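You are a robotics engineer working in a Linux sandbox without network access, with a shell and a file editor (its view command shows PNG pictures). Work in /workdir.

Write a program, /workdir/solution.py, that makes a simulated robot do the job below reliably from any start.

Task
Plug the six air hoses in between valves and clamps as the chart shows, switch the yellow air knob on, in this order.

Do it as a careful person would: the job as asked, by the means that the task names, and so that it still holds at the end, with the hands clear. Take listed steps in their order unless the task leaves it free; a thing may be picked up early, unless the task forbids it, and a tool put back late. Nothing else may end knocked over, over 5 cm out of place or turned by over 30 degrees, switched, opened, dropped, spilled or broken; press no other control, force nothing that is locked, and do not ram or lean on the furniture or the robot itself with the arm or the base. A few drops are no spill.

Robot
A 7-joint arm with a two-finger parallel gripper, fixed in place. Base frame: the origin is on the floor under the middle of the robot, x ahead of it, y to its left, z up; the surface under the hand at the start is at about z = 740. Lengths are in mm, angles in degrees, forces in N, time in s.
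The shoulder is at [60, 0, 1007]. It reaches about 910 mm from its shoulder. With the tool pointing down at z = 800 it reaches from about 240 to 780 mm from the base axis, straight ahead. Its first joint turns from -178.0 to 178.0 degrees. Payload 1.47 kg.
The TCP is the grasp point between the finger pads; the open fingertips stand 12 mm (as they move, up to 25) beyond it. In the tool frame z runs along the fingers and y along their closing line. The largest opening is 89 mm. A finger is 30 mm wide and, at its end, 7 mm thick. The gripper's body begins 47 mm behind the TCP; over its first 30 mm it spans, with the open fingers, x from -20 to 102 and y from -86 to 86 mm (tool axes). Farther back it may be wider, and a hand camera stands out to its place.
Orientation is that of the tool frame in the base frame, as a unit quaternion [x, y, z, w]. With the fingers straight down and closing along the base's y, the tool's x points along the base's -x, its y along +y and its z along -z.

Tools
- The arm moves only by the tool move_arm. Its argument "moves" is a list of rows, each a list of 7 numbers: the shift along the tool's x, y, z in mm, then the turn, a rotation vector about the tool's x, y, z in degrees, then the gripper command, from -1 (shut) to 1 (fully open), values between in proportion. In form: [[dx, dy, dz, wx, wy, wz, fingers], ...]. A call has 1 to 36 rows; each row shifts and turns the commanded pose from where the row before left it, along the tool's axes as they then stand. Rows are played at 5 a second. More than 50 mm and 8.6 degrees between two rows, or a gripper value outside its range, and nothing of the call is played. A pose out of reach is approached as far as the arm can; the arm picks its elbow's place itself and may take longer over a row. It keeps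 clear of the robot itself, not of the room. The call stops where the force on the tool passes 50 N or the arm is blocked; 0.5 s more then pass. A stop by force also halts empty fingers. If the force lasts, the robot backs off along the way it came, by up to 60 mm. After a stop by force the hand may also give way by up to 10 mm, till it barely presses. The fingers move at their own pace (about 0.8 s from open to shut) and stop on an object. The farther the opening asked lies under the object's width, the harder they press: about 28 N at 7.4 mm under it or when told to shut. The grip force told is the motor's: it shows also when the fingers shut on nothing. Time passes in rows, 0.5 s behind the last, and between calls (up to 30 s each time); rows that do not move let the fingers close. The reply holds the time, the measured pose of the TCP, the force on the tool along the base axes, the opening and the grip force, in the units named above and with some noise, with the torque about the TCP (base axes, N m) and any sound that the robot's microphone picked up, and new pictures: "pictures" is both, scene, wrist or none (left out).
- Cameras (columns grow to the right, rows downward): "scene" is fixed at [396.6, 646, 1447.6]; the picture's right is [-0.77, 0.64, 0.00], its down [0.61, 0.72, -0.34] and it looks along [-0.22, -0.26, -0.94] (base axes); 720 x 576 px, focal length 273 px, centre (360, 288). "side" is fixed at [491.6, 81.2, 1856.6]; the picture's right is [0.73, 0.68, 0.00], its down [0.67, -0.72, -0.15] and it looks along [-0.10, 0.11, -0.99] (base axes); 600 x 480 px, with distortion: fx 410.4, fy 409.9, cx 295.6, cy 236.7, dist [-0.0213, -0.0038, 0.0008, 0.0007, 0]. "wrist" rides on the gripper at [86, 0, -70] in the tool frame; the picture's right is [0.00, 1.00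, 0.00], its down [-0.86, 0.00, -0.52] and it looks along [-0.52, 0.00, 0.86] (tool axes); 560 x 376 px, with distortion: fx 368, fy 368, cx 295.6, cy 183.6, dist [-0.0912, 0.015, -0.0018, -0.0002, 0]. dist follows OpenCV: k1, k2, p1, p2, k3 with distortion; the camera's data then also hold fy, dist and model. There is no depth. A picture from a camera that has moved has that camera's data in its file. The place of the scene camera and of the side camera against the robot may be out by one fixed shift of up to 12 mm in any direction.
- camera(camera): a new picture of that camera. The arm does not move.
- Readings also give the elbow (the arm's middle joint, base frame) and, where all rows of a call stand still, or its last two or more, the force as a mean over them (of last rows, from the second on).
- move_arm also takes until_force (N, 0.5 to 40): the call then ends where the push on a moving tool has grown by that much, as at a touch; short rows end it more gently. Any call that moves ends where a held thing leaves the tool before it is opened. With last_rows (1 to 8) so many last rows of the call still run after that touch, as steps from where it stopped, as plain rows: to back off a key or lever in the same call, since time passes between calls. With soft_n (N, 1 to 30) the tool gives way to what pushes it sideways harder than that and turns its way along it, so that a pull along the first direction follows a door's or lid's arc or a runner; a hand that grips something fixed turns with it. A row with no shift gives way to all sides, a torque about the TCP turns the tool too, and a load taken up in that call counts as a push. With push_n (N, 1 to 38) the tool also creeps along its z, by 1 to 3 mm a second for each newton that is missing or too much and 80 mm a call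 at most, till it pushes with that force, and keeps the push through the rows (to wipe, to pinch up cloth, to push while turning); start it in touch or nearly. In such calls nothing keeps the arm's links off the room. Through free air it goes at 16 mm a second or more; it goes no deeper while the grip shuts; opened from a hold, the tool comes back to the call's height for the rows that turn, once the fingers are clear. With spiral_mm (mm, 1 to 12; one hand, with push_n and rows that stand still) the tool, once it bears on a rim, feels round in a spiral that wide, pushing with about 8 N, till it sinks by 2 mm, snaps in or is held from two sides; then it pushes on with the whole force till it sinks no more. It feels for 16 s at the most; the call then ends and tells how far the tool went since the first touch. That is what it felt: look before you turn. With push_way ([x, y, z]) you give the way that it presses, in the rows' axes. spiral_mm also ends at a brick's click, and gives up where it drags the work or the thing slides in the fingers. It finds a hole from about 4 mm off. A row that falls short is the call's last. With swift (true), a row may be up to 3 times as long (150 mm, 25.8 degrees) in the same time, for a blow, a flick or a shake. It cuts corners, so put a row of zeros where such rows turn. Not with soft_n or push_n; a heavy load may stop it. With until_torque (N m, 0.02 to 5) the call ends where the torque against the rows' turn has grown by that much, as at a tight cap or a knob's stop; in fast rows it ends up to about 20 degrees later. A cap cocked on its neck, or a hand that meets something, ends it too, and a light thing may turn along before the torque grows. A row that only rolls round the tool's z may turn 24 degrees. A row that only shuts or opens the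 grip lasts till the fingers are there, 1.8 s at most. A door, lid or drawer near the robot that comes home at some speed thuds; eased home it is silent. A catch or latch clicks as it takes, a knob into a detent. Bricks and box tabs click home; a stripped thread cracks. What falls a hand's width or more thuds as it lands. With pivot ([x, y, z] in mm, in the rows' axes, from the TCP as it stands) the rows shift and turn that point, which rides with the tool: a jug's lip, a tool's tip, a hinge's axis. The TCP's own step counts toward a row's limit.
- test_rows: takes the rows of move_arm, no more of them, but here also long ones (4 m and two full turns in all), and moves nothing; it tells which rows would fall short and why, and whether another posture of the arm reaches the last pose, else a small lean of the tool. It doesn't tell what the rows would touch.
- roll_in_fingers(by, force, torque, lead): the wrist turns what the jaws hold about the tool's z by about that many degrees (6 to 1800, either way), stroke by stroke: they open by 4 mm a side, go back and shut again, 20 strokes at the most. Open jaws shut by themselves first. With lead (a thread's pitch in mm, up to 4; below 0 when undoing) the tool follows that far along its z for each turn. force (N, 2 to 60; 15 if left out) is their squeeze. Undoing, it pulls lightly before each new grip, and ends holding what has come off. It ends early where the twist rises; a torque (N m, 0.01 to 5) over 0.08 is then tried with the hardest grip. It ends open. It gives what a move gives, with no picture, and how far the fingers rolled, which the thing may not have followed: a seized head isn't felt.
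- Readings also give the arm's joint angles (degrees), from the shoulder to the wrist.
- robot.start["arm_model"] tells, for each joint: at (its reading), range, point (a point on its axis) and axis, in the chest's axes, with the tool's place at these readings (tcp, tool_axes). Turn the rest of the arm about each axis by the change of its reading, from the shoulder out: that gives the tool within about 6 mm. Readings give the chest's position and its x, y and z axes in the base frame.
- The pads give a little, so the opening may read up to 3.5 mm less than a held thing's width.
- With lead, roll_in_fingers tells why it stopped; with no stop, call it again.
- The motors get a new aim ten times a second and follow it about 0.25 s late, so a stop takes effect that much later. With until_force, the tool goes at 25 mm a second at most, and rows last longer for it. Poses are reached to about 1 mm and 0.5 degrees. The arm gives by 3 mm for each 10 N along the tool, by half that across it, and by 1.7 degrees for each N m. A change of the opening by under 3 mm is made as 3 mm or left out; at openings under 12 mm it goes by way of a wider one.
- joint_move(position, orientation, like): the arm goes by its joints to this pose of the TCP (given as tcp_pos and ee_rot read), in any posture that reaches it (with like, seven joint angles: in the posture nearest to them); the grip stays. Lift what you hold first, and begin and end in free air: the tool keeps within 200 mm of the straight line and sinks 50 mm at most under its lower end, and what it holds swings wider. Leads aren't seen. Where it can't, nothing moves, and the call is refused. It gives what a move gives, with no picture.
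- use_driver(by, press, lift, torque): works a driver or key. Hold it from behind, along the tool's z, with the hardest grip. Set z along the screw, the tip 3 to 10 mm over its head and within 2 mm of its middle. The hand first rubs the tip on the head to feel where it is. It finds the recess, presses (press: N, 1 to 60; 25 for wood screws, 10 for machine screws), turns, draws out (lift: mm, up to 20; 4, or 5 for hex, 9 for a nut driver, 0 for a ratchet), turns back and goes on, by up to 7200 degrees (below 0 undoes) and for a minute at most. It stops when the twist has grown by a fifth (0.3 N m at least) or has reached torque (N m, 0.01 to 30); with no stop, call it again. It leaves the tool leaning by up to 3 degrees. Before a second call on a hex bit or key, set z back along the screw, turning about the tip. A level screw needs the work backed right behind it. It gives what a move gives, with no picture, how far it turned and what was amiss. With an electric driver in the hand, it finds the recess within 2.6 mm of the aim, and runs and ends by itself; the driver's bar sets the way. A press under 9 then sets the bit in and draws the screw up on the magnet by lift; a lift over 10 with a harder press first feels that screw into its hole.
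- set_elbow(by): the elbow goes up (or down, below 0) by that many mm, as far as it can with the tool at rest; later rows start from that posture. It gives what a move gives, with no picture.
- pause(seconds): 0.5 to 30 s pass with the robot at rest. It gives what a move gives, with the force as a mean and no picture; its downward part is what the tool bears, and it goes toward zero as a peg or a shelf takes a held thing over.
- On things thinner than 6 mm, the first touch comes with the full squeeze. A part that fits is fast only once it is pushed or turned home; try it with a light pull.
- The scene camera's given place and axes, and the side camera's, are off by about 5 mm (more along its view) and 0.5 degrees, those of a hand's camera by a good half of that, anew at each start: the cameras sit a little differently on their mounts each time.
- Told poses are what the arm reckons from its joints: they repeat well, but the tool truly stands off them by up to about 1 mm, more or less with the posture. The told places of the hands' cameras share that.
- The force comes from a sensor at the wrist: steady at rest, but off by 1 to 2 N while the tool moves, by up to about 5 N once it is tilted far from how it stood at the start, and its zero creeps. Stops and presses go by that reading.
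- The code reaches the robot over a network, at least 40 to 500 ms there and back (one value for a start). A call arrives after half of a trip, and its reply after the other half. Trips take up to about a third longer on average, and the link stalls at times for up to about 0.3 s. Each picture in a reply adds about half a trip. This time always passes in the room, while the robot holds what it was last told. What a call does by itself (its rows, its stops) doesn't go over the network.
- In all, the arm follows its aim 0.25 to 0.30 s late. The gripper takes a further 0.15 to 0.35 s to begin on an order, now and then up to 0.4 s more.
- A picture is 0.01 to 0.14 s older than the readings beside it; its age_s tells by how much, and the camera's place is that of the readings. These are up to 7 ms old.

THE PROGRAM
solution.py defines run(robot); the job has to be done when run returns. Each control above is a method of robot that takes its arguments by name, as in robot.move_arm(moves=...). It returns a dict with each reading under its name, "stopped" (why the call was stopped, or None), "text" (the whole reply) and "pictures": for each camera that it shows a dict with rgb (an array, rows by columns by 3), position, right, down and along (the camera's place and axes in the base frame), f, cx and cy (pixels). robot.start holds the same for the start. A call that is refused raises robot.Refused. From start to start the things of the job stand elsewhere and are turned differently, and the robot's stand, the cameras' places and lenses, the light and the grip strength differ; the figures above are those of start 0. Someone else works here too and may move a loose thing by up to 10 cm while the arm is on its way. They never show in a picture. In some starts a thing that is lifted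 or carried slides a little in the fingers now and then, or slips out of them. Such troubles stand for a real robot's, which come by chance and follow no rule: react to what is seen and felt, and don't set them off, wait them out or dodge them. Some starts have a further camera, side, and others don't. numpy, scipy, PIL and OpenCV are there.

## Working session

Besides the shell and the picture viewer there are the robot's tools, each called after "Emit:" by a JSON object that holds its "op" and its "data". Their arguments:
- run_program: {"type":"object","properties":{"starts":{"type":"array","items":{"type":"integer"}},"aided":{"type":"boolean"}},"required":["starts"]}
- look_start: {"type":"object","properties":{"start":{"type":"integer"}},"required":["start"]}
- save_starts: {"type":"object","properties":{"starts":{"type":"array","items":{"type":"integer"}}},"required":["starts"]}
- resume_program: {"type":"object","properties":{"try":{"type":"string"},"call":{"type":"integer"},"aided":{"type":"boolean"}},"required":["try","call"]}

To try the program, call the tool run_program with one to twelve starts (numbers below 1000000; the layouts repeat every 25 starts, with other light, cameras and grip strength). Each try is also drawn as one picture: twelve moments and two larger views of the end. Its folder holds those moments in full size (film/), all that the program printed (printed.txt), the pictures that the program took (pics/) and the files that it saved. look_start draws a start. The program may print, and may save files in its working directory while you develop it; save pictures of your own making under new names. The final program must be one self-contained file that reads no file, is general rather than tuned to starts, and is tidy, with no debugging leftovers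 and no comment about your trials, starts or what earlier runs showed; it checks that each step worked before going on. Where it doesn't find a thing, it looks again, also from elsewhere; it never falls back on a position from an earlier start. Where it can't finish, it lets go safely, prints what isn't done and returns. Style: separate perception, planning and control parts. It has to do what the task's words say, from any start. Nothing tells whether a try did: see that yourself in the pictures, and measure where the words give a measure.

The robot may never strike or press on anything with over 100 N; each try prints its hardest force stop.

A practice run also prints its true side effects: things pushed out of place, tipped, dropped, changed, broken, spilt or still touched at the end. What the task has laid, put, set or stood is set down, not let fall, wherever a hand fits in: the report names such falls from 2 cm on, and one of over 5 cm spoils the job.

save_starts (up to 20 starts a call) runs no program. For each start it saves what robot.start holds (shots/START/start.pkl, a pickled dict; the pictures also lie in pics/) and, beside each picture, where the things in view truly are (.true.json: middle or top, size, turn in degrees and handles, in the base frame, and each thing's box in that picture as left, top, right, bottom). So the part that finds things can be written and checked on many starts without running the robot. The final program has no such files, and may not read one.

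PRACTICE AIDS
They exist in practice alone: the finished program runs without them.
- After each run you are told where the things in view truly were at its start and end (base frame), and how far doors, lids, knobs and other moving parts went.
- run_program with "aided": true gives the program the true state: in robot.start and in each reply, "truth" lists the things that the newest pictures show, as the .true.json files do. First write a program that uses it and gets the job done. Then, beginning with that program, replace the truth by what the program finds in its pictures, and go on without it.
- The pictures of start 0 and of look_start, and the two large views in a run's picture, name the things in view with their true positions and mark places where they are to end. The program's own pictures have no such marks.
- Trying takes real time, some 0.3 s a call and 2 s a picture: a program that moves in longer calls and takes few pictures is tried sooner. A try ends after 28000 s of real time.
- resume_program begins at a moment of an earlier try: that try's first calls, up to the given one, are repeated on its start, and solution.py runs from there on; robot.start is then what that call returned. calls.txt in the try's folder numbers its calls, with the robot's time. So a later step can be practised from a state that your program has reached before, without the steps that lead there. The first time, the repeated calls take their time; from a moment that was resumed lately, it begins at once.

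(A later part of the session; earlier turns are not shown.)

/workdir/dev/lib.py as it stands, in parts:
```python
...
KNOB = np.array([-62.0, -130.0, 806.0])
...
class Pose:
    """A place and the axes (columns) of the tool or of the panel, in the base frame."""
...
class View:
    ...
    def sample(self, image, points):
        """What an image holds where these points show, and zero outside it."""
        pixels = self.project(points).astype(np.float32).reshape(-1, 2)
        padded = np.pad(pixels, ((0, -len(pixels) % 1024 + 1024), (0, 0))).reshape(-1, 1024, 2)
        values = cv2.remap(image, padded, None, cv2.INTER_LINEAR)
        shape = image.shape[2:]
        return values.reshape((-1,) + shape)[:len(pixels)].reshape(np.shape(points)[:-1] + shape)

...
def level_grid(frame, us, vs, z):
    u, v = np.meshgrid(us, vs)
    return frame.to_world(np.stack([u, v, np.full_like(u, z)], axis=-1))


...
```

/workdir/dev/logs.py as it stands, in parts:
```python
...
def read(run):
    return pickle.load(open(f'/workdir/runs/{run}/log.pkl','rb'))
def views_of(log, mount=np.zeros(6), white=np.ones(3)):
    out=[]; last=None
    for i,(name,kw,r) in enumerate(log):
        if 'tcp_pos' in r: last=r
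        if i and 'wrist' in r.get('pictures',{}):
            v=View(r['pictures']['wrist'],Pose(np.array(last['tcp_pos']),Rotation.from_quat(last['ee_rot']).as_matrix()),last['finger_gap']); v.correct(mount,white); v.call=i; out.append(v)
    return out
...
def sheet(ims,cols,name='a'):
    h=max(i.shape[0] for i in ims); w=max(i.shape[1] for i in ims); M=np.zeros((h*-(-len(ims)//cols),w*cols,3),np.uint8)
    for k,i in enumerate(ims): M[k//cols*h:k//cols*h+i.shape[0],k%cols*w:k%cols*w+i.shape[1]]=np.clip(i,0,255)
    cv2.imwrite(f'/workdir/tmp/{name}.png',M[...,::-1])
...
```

View /workdir/tmp/a.png

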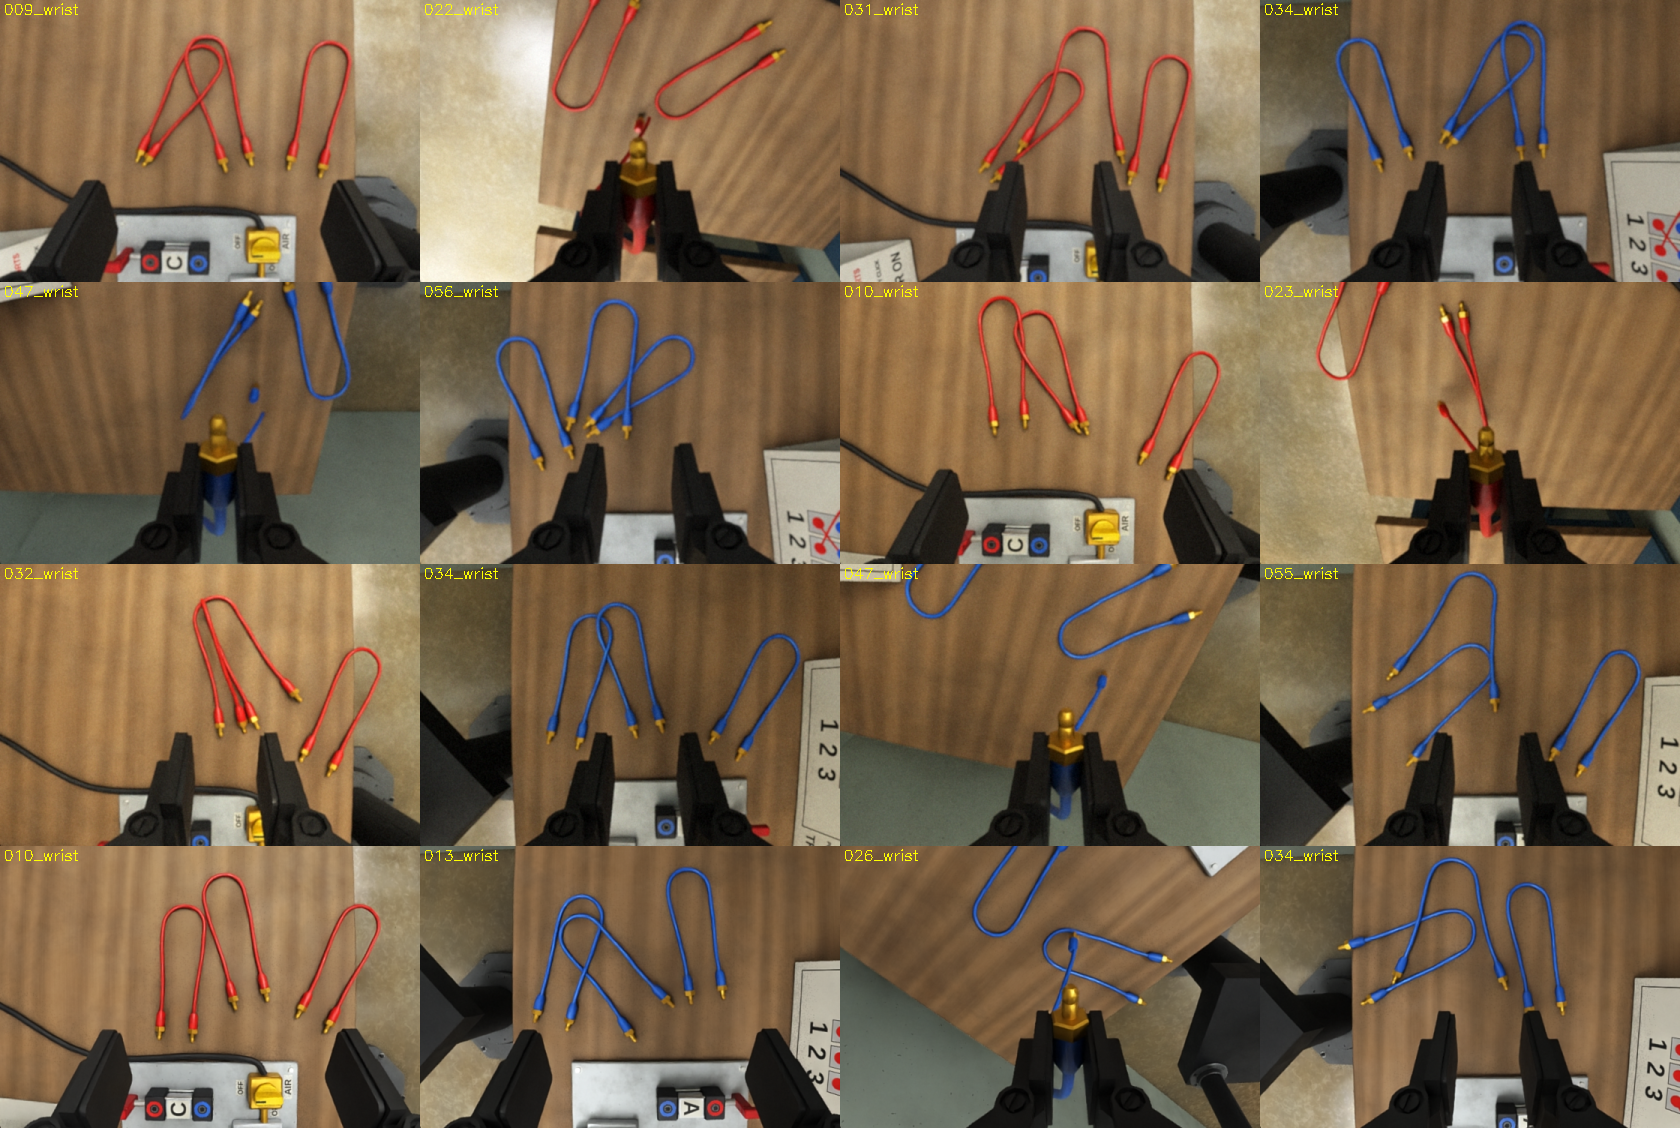

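```bash
cd /workdir; for r in 005 006 007; do echo == $r; cut -c1-330 runs/${r}_start0/printed.txt | tail -32; done; cat dev/e3.py
```

```text
== 005
start real 68 t 32.0 p [429.1, 404.5, 844.7] F [0.5, -0.1, -0.5] gap 14.4 27.8 q [75, 22, -17, 117, -50, 45, -64] err [0.0, 0.0, 0.0] [0.0, 0.0, 0.0] {'arm_model': {'at': [76.23, 0.78, 0.57, 92.59, -0.04, 86.68, -103.22], 'range': [[-175.0, 175.0], [-116.0, 118.0], [-175.0, 175.0], [-3.0, 181.0], [-175.0, 175.0], [-95.0, 178.0],
 real 75 t 33.3 p [430.1, 405.0, 837.4] F [0.3, -0.2, -0.3] gap 14.4 28.5 q [75, 24, -17, 116, -49, 45, -63] err [0.3, 0.2, 0.2] [0.5, 0.2, 0.3] {}
[('b', [484.0, 468.0, 773.0], -26.0, 5), ('b', [449.0, 398.0, 818.0], -20.0, 1)]
down 0 real 77 t 34.5 p [430.3, 404.9, 833.9] F [0.4, -0.2, -0.2] gap 14.4 27.5 q [75, 24, -17, 116, -50, 44, -63] err [0.5, 0.1, -0.3] [0.4, 0.2, 0.1] {}
down 1 real 79 t 35.5 p [430.1, 404.8, 831.6] F [0.6, -0.3, -0.2] gap 14.4 27.8 q [75, 25, -17, 116, -50, 44, -63] err [0.3, -0.0, 0.4] [0.5, 0.2, 0.3] {}
down 2 real 81 t 36.5 p [430.4, 404.8, 829.3] F [0.5, -1.4, 2.4] gap 14.4 27.5 q [75, 25, -17, 116, -50, 44, -62] err [0.6, -0.0, 1.1] [0.5, -0.0, 0.2] {}
down 3 real 85 t 37.6 p [431.8, 404.2, 826.7] F [1.8, -1.1, 3.4] gap 14.4 28.1 q [75, 25, -17, 116, -50, 44, -62] err [2.0, -0.6, 1.5] [0.4, -0.1, 0.2] {}
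down 4 real 87 t 38.6 p [431.6, 404.4, 825.4] F [0.9, -2.8, 6.2] gap 14.4 28.0 q [75, 26, -17, 116, -50, 44, -62] err [1.8, -0.4, 3.2] [0.6, -0.3, 0.3] {}
down 5 real 90 t 39.6 p [431.6, 404.2, 822.2] F [1.7, -1.4, 4.8] gap 14.4 28.0 q [75, 26, -17, 116, -50, 43, -61] err [1.8, -0.6, 3.0] [0.4, -0.2, 0.3] {}
[('b', [483.0, 467.0, 773.0], -25.0, 2), ('b', [451.0, 397.0, 803.0], -21.0, 1)]
pull real 98 t 41.6 p [431.6, 404.2, 822.2] F [4.2, 0.1, 0.2] gap 14.4 28.0 q [75, 26, -17, 116, -51, 43, -62] err [1.8, -0.6, 0.0] [0.3, -0.1, 0.2] {}
time_s: 41.6
tcp_pos: [431.6, 404.2, 822.2]
ee_rot: [0.16, 0.926, -0.059, 0.338]
contact_force: [4.2, 0.1, 0.2]
moment: [0.05, -0.18, 0.05]
finger_gap: 14.4
grasp_force: 28.0
joint angles: [74.8, 25.8, -17.1, 116.0, -50.6, 43.3, -61.5]
elbow: [119.9, 162.0, 1249.0]
joints allow a turn about the tool's z of: [310.0, -120.0]
chest position: [0.0, -0.0, 1006.9]
chest axes: [[1.0, 0.0, -0.0001], [0.0, 1.0, 0.0], [0.0001, 0.0, 1.0]]
 real 106 t 43.0 p [430.1, 405.4, 822.4] F [0.3, -0.1, 0.0] gap 26.0 0.1 q [75, 26, -17, 116, -50, 44, -61] err [0.3, 0.6, 0.2] [0.3, -0.1, 0.2] {'mean force': [1.2, -0.25, 0.2]}
[('b', [483.0, 467.0, 773.0], -25.0, 2), ('b', [451.0, 398.0, 803.0], -21.0, 1)]
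 real 115 t 44.7 p [375.7, 424.2, 891.3] F [0.4, 0.1, 0.0] gap 26.0 0.0 q [79, 16, -13, 116, -46, 55, -64] err [0.5, 0.3, 0.2] [0.2, 0.1, -0.0] {}
[('b', [483.0, 467.0, 773.0], -25.0, 2), ('b', [451.0, 398.0, 803.0], -21.0, 1)]
== 006
start real 15 t 39.6 p [431.7, 404.1, 822.2] F [1.7, -1.4, 4.8] gap 14.4 27.8 q [75, 26, -17, 116, -50, 43, -61] err [0.0, 0.0, 0.0] [0.0, 0.0, 0.0] {}
down 0 real 16 t 40.9 p [431.6, 404.2, 821.7] F [0.8, -2.3, 7.7] gap 14.4 28.5 q [75, 26, -17, 116, -51, 43, -61] err [-0.1, 0.1, 1.5] [-0.1, -0.2, 0.1] {}
down 1 real 18 t 42.0 p [431.6, 404.5, 821.3] F [-0.4, -4.8, 11.2] gap 14.4 28.4 q [75, 26, -17, 116, -51, 44, -61] err [-0.1, 0.4, 3.1] [0.1, -0.4, 0.0] {}
down 2 real 21 t 43.0 p [431.6, 404.6, 820.3] F [-1.0, -4.0, 14.0] gap 14.4 27.8 q [75, 26, -17, 116, -51, 43, -61] err [-0.1, 0.5, 4.1] [-0.1, -0.3, 0.2] {}
down 3 real 23 t 44.1 p [431.6, 404.7, 819.9] F [-1.9, -4.9, 16.0] gap 14.4 27.9 q [75, 26, -17, 116, -51, 43, -61] err [-0.1, 0.6, 5.7] [-0.0, -0.5, 0.2] {}
down 4 real 25 t 45.3 p [431.7, 404.6, 816.3] F [0.9, -0.4, 1.5] gap 14.4 27.8 q [77, 27, -19, 116, -50, 42, -61] err [0.0, 0.0, 0.0] [0.0, 0.0, 0.0] {'stopped': 'stopped in row 1: the force on the tool passed its limit at 50 N (the ', 'heard': 'snap', 'stops so far': '1, the hardest at 50 N'}
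[('b', [483.0, 467.0, 773.0], -25.0, 1), ('b', [451.0, 398.0, 798.0], -21.0, 1)]
pull real 31 t 47.3 p [431.8, 404.1, 818.7] F [3.9, 3.2, -9.3] gap 14.4 27.3 q [77, 26, -19, 116, -50, 42, -62] err [0.1, -0.5, -4.6] [-0.1, 0.3, -0.1] {'stops so far': '1, the hardest at 50 N'}
back real 34 t 48.5 p [431.6, 404.3, 818.7] F [0.3, -0.1, -0.6] gap 14.4 28.0 q [77, 26, -19, 116, -50, 42, -61] err [-0.1, -0.3, 0.4] [0.0, 0.0, 0.0] {'stops so far': '1, the hardest at 50 N'}
 real 36 t 50.0 p [431.7, 404.3, 818.7] F [0.5, -0.3, -0.1] gap 26.0 0.0 q [77, 26, -19, 116, -50, 42, -61] err [0.0, -0.3, 0.4] [0.0, 0.0, 0.0] {'mean force': [0.4, -0.16, -0.17], 'stops so far': '1, the hardest at 50 N'}
 real 41 t 51.5 p [376.6, 423.5, 886.7] F [0.4, -0.3, -0.2] gap 26.0 0.2 q [81, 17, -15, 116, -46, 54, -64] err [-0.5, -0.2, -0.5] [0.0, 0.0, 0.0] {'stops so far': '1, the hardest at 50 N'}
[('b', [483.0, 467.0, 773.0], -25.0, 1), ('b', [451.0, 398.0, 800.0], -21.0, 1)]
== 007
 real 34 t 53.3 p [428.6, 523.9, 845.2] F [0.3, 0.0, 0.3] gap 34.0 0.1 q [69, 48, -10, 69, -17, 72, -66] err [1.2, 1.3, 0.8] [0.3, -0.2, 0.4] {'stops so far': '1, the hardest at 50 N'}
 real 35 t 54.7 p [456.6, 495.2, 810.5] F [0.6, -0.1, 0.7] gap 34.0 0.0 q [68, 48, -12, 76, -17, 64, -68] err [0.9, 0.9, 1.1] [0.1, -0.2, 0.3] {'stops so far': '1, the hardest at 50 N'}
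 real 41 t 56.1 p [476.7, 473.7, 795.2] F [-2.6, -0.2, 1.2] gap 34.4 1.6 q [66, 48, -13, 79, -18, 61, -69] err [-0.2, 0.6, 0.8] [0.2, -0.2, 0.1] {'stops so far': '1, the hardest at 50 N'}
[('b', [483.0, 467.0, 773.0], -25.0, 3), ('b', [451.0, 398.0, 800.0], -21.0, 1)]
 real 51 t 58.1 p [474.8, 472.6, 795.1] F [-5.3, -2.2, 2.2] gap 30.0 27.6 q [65, 48, -13, 79, -18, 61, -69] err [-2.1, -0.5, 0.7] [0.6, -0.2, 0.2] {'mean force': [-4.51, -1.6, 2.02], 'stops so far': '1, the hardest at 50 N'}
[('b', [483.0, 467.0, 773.0], -25.0, 3), ('b', [451.0, 398.0, 800.0], -21.0, 1)]
 real 56 t 59.7 p [474.9, 472.4, 795.6] F [1.7, 2.6, -3.3] gap 30.0 27.8 q [64, 47, -11, 80, -18, 60, -69] err [0.0, 0.0, 0.0] [0.0, 0.0, 0.0] {'stopped': 'stopped in row 3: the force on the tool passed its limit at 63 N (the ', 'stops so far': '2, the hardest at 63 N'}
 real 67 t 60.9 p [473.7, 471.9, 796.9] F [2.0, 3.6, -5.3] gap 30.0 27.7 q [63, 44, -10, 84, -19, 56, -71] err [0.0, 0.0, 0.0] [0.0, 0.0, 0.0] {'stopped': 'stopped in row 3: the force on the tool passed its limit at 50 N (the ', 'stops so far': '3, the hardest at 63 N'}
[('b', [483.0, 467.0, 773.0], -28.0, 4), ('b', [451.0, 398.0, 800.0], -21.0, 1)]
 real 78 t 62.7 p [472.2, 471.2, 797.1] F [2.4, 4.9, -4.0] gap 30.4 28.0 q [63, 42, -10, 88, -20, 53, -72] err [0.0, 0.0, 0.0] [0.0, 0.0, 0.0] {'stopped': 'stopped in row 3: the force on the tool passed its limit at 54 N (the ', 'stops so far': '4, the hardest at 63 N'}
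[('b', [482.0, 467.0, 773.0], -27.0, 4), ('b', [451.0, 398.0, 800.0], -21.0, 1)]
 real 87 t 65.1 p [448.2, 449.7, 799.4] F [-1.7, 0.5, -0.6] gap 14.4 27.9 q [59, 31, -6, 107, -27, 35, -84] err [0.0, 0.0, 0.0] [0.0, 0.0, 0.0] {'stopped': 'stopped in row 7: the force on the tool passed its limit at 59 N (the ', 'stops so far': '5, the hardest at 63 N'}
[('b', [460.0, 448.0, 773.0], -10.0, 8), ('b', [451.0, 398.0, 800.0], -21.0, 1)]
push real 98 t 69.9 p [441.4, 442.9, 799.7] F [-0.2, 2.0, -1.1] gap 14.4 28.2 q [57, 28, -5, 113, -30, 29, -89] err [0.0, 0.0, 0.0] [0.0, 0.0, 0.0] {'stopped': 'stopped in row 19: the force on the tool changed by as much as was ask', 'stops so far': '5, the hardest at 63 N'}
pull real 102 t 71.4 p [440.2, 443.0, 804.3] F [-1.8, 2.6, -2.0] gap 14.4 28.1 q [57, 27, -4, 113, -29, 29, -90] err [-1.2, 0.1, -0.4] [-0.0, 0.1, -0.2] {'stops so far': '5, the hardest at 63 N'}
 real 105 t 72.8 p [441.7, 442.4, 807.0] F [-1.1, 0.9, 2.2] gap 26.4 0.0 q [57, 27, -5, 113, -30, 29, -90] err [0.3, -0.5, 2.3] [-0.0, -0.2, -0.0] {'mean force': [-2.0, 2.56, -0.53], 'stops so far': '5, the hardest at 63 N'}
 real 111 t 74.6 p [377.6, 411.8, 865.3] F [0.5, 0.1, 0.0] gap 26.4 0.0 q [59, 11, -3, 126, -30, 35, -87] err [-0.4, -1.5, 0.6] [0.1, -0.2, -0.1] {'stops so far': '5, the hardest at 63 N'}
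[('b', [456.0, 440.0, 772.0], -28.0, 21), ('b', [451.0, 398.0, 800.0], -21.0, 1)]
 real 120 t 77.4 p [285.1, 255.3, 960.9] F [0.6, -0.1, 0.1] gap 26.4 0.1 q [64, -42, -6, 161, -36, 44, -113] err [0.2, -0.1, 0.9] [0.2, -0.3, -0.1] {'stops so far': '5, the hardest at 63 N'}
def run(robot):
    a = X(robot, (495.5, 283.5, 0), 45); a.grip = -1
    try:
        th = 40; R = lean_frame(-19.3, th); G = np.array([-10.5, 0, 19.5]); at = lambda p: p - R @ G
        a.rep('start')
        for k in range(7):
            a.go(a.p - 2 * UP, step=3); a.rep('down %d' % k)
            if a.last['stopped'] or a.last['contact_force'][2] > 28: break
        a.snap('wrist'); print(a.plugs(a.log[-1]))
        a.go(a.p + UP * (a.mp[2] - a.p[2] + 7), step=3); a.rep('pull')
        a.go(a.p - UP * 5, step=3); a.rep('back')
        a.gap(26); a.rep()
        a.go(a.p - 90 * R[:, 2], step=30, pictures='wrist'); a.rep(); print(a.plugs())
    finally:
        pickle.dump(a.log, open('log.pkl', 'wb'))
```

```bash
cd /workdir; sed -n '/^class Arm/,$p' dev/base.py | head -70; sed -n 1,12p runs/010_start15/calls.txt | cut -c1-200; python3 - <<'E'
import sys; sys.path.insert(0,'dev')
from logs import *
log,notes=read('010_start15')
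for i,(n,kw,r) in enumerate(log[8:30]):
    if 'tcp_pos' in r: print(i+8,n,{k:(len(v) if k=='moves' else v) for k,v in kw.items() if k in('moves','until_force')},r['time_s'],r['tcp_pos'],r['contact_force'],r['finger_gap'],(r['stopped'] or '')[:150])
print(log[-1][2].keys()); print([ (t['name'],t.keys()) for t in log[0][2]['truth']][:30])
E
```

```text
class Arm:
    def __init__(s, robot):
        s.robot = robot; s.take(robot.start); s.p, s.R = s.mp.copy(), s.mR.copy(); s.grip = 1.0
    def take(s, r):
        s.last = r; s.mp = np.array(r['tcp_pos'], float); s.mR = Rot.from_quat(r['ee_rot']).as_matrix()
    def rows(s, p, R, step=45., turn=8.):
        dp = np.asarray(p, float) - s.p; rv = Rot.from_matrix(s.R.T @ R).as_rotvec()
        n = int(max(1, np.ceil(np.linalg.norm(dp) / step), np.ceil(np.degrees(np.linalg.norm(rv)) / turn)))
        out = []
        for i in range(n):
            Ri = s.R @ Rot.from_rotvec(rv * i / n).as_matrix()
            out.append([*(Ri.T @ dp / n), *np.degrees(rv / n), s.grip])
        return [[float(v) for v in r] for r in out]
    def go(s, p, R=None, step=45., turn=8., pictures='none', **kw):
        R = s.R if R is None else R
        rows = s.rows(p, R, step, turn)
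        for i in range(0, len(rows), 36):
            r = s.robot.move_arm(moves=rows[i:i + 36], pictures=pictures if i + 36 >= len(rows) else 'none', **kw)
            s.take(r)
            if r['stopped']: break
        s.p, s.R = np.array(p, float), R
        if r['stopped']: s.p, s.R = s.mp.copy(), s.mR.copy()
        return r
    def fingers(s, g, pictures='none'):
        s.grip = g; r = s.robot.move_arm(moves=[[0, 0, 0, 0, 0, 0, g]], pictures=pictures); s.take(r); return r
1 2.3 s joint_move
2 2.4 s camera
3 4.9 s joint_move
4 5.0 s camera
5 9.5 s joint_move
6 9.7 s camera
7 11.1 s joint_move
8 11.2 s camera
9 16.2 s joint_move
10 17.3 s move_arm
11 18.1 s move_arm
12 20.8 s move_arm
9 joint_move {} 16.2 [509.4, 78.3, 865.5] [0.2, -0.3, 0.0] 88.8 
10 move_arm {'moves': 2} 17.3 [508.7, 77.1, 805.9] [-0.3, -0.1, 0.3] 25.2 
11 move_arm {'moves': 1} 18.1 [509.3, 77.4, 780.2] [-0.3, -0.5, 0.0] 25.2 
12 move_arm {'moves': 10, 'until_force': 3} 20.8 [509.4, 77.1, 765.1] [-0.1, -0.5, 0.7] 25.2 stopped in row 10: the force on the tool changed by as much as was asked; the commanded pose now lies on the row's line, as far along as the tool got
13 move_arm {'moves': 1} 21.6 [509.6, 78.1, 766.5] [-0.1, -0.1, 0.0] 25.2 
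14 move_arm {'moves': 1} 23.1 [509.5, 77.9, 766.4] [-0.1, -0.3, -0.1] 15.1 
15 move_arm {'moves': 2} 24.1 [508.4, 77.8, 806.2] [0.0, -0.5, -0.1] 15.1 
16 move_arm {'moves': 5} 25.7 [523.6, 63.5, 901.7] [-0.2, 0.2, -0.3] 15.1 
17 move_arm {'moves': 5} 27.4 [537.1, 48.9, 996.2] [0.0, 0.2, -0.3] 15.1 
18 move_arm {'moves': 6} 29.3 [551.3, 34.8, 1096.1] [-0.4, -0.4, -0.2] 15.1 
20 move_arm {'moves': 9} 32.0 [552.3, 36.5, 931.1] [0.2, -0.3, -0.2] 15.1 
21 move_arm {'moves': 8} 34.3 [551.4, 35.8, 775.6] [-0.2, 0.0, 0.1] 15.1 
22 move_arm {'moves': 6, 'until_force': 3} 36.2 [551.4, 34.1, 766.1] [-0.2, -0.1, 0.3] 15.1 stopped in row 6: the force on the tool changed by as much as was asked; the commanded pose now lies on the row's line, as far along as the tool got
23 move_arm {'moves': 1} 37.7 [552.1, 33.9, 766.2] [-0.3, -0.1, 0.2] 29.5 
24 move_arm {'moves': 3} 38.9 [551.7, 35.6, 886.2] [-0.1, -0.4, 0.3] 29.5 
25 joint_move {} 42.7 [637.4, 166.1, 1073.5] [-0.3, -0.1, 0.1] 29.5 
27 joint_move {} 46.4 [254.6, 547.6, 1073.8] [0.2, -0.4, 0.1] 29.5 
29 joint_move {} 48.4 [159.1, 459.0, 1073.4] [0.0, -0.1, 0.0] 29.5 
dict_keys(['stopped', 'text', 'taken', 'truth', 'pictures'])
[('blue air hose', dict_keys(['name', 'centre', 'corners', 'top_z'])), ('blue hose plug', dict_keys(['name', 'centre', 'size', 'yaw', 'tilt', 'foot_top_z'])), ('blue hose plug', dict_keys(['name', 'centre', 'size', 'yaw', 'tilt', 'foot_top_z'])), ('blue air hose', dict_keys(['name', 'centre', 'corners', 'top_z'])), ('blue hose plug', dict_keys(['name', 'centre', 'size', 'yaw', 'tilt', 'foot_top_z'])), ('blue hose plug', dict_keys(['name', 'centre', 'size', 'yaw', 'tilt', 'foot_top_z'])), ('blue air hose', dict_keys(['name', 'centre', 'corners', 'top_z'])), ('blue hose plug', dict_keys(['name', 'centre', 'size',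 'yaw', 'tilt', 'foot_top_z'])), ('blue hose plug', dict_keys(['name', 'centre', 'size', 'yaw', 'tilt', 'foot_top_z'])), ('red air hose', dict_keys(['name', 'centre', 'corners', 'top_z'])), ('red hose plug', dict_keys(['name', 'centre', 'size', 'yaw', 'tilt', 'foot_top_z'])), ('red hose plug', dict_keys(['name', 'centre', 'size', 'yaw', 'tilt', 'foot_top_z'])), ('red air hose', dict_keys(['name', 'centre', 'corners', 'top_z'])), ('red hose plug', dict_keys(['name', 'centre', 'size', 'yaw', 'tilt', 'foot_top_z'])), ('red hose plug', dict_keys(['name', 'centre', 'size', 'yaw', 'tilt', 'foot_top_z'])), ('red air hose', dict_keys(['name', 'centre', 'corners', 'top_z']))]
```

```bash
cd /workdir/dev; python3 - <<'E'
from logs import *
ims=[]
for run in ('010_start15','010_start21','010_start31','010_start13'):
    log,notes=read(run); p,R,mount,white=notes[0]; P=Pose(p,R)
    for v in views_of(log,mount,white)[:3]:
        t=np.arange(-45,45,0.4)
        ims.append(v.sample(v.rgb,level_grid(P,t+KNOB[0],-t+KNOB[1],806.)))
sheet(ims,6)
E
```

```text
(no output)
```

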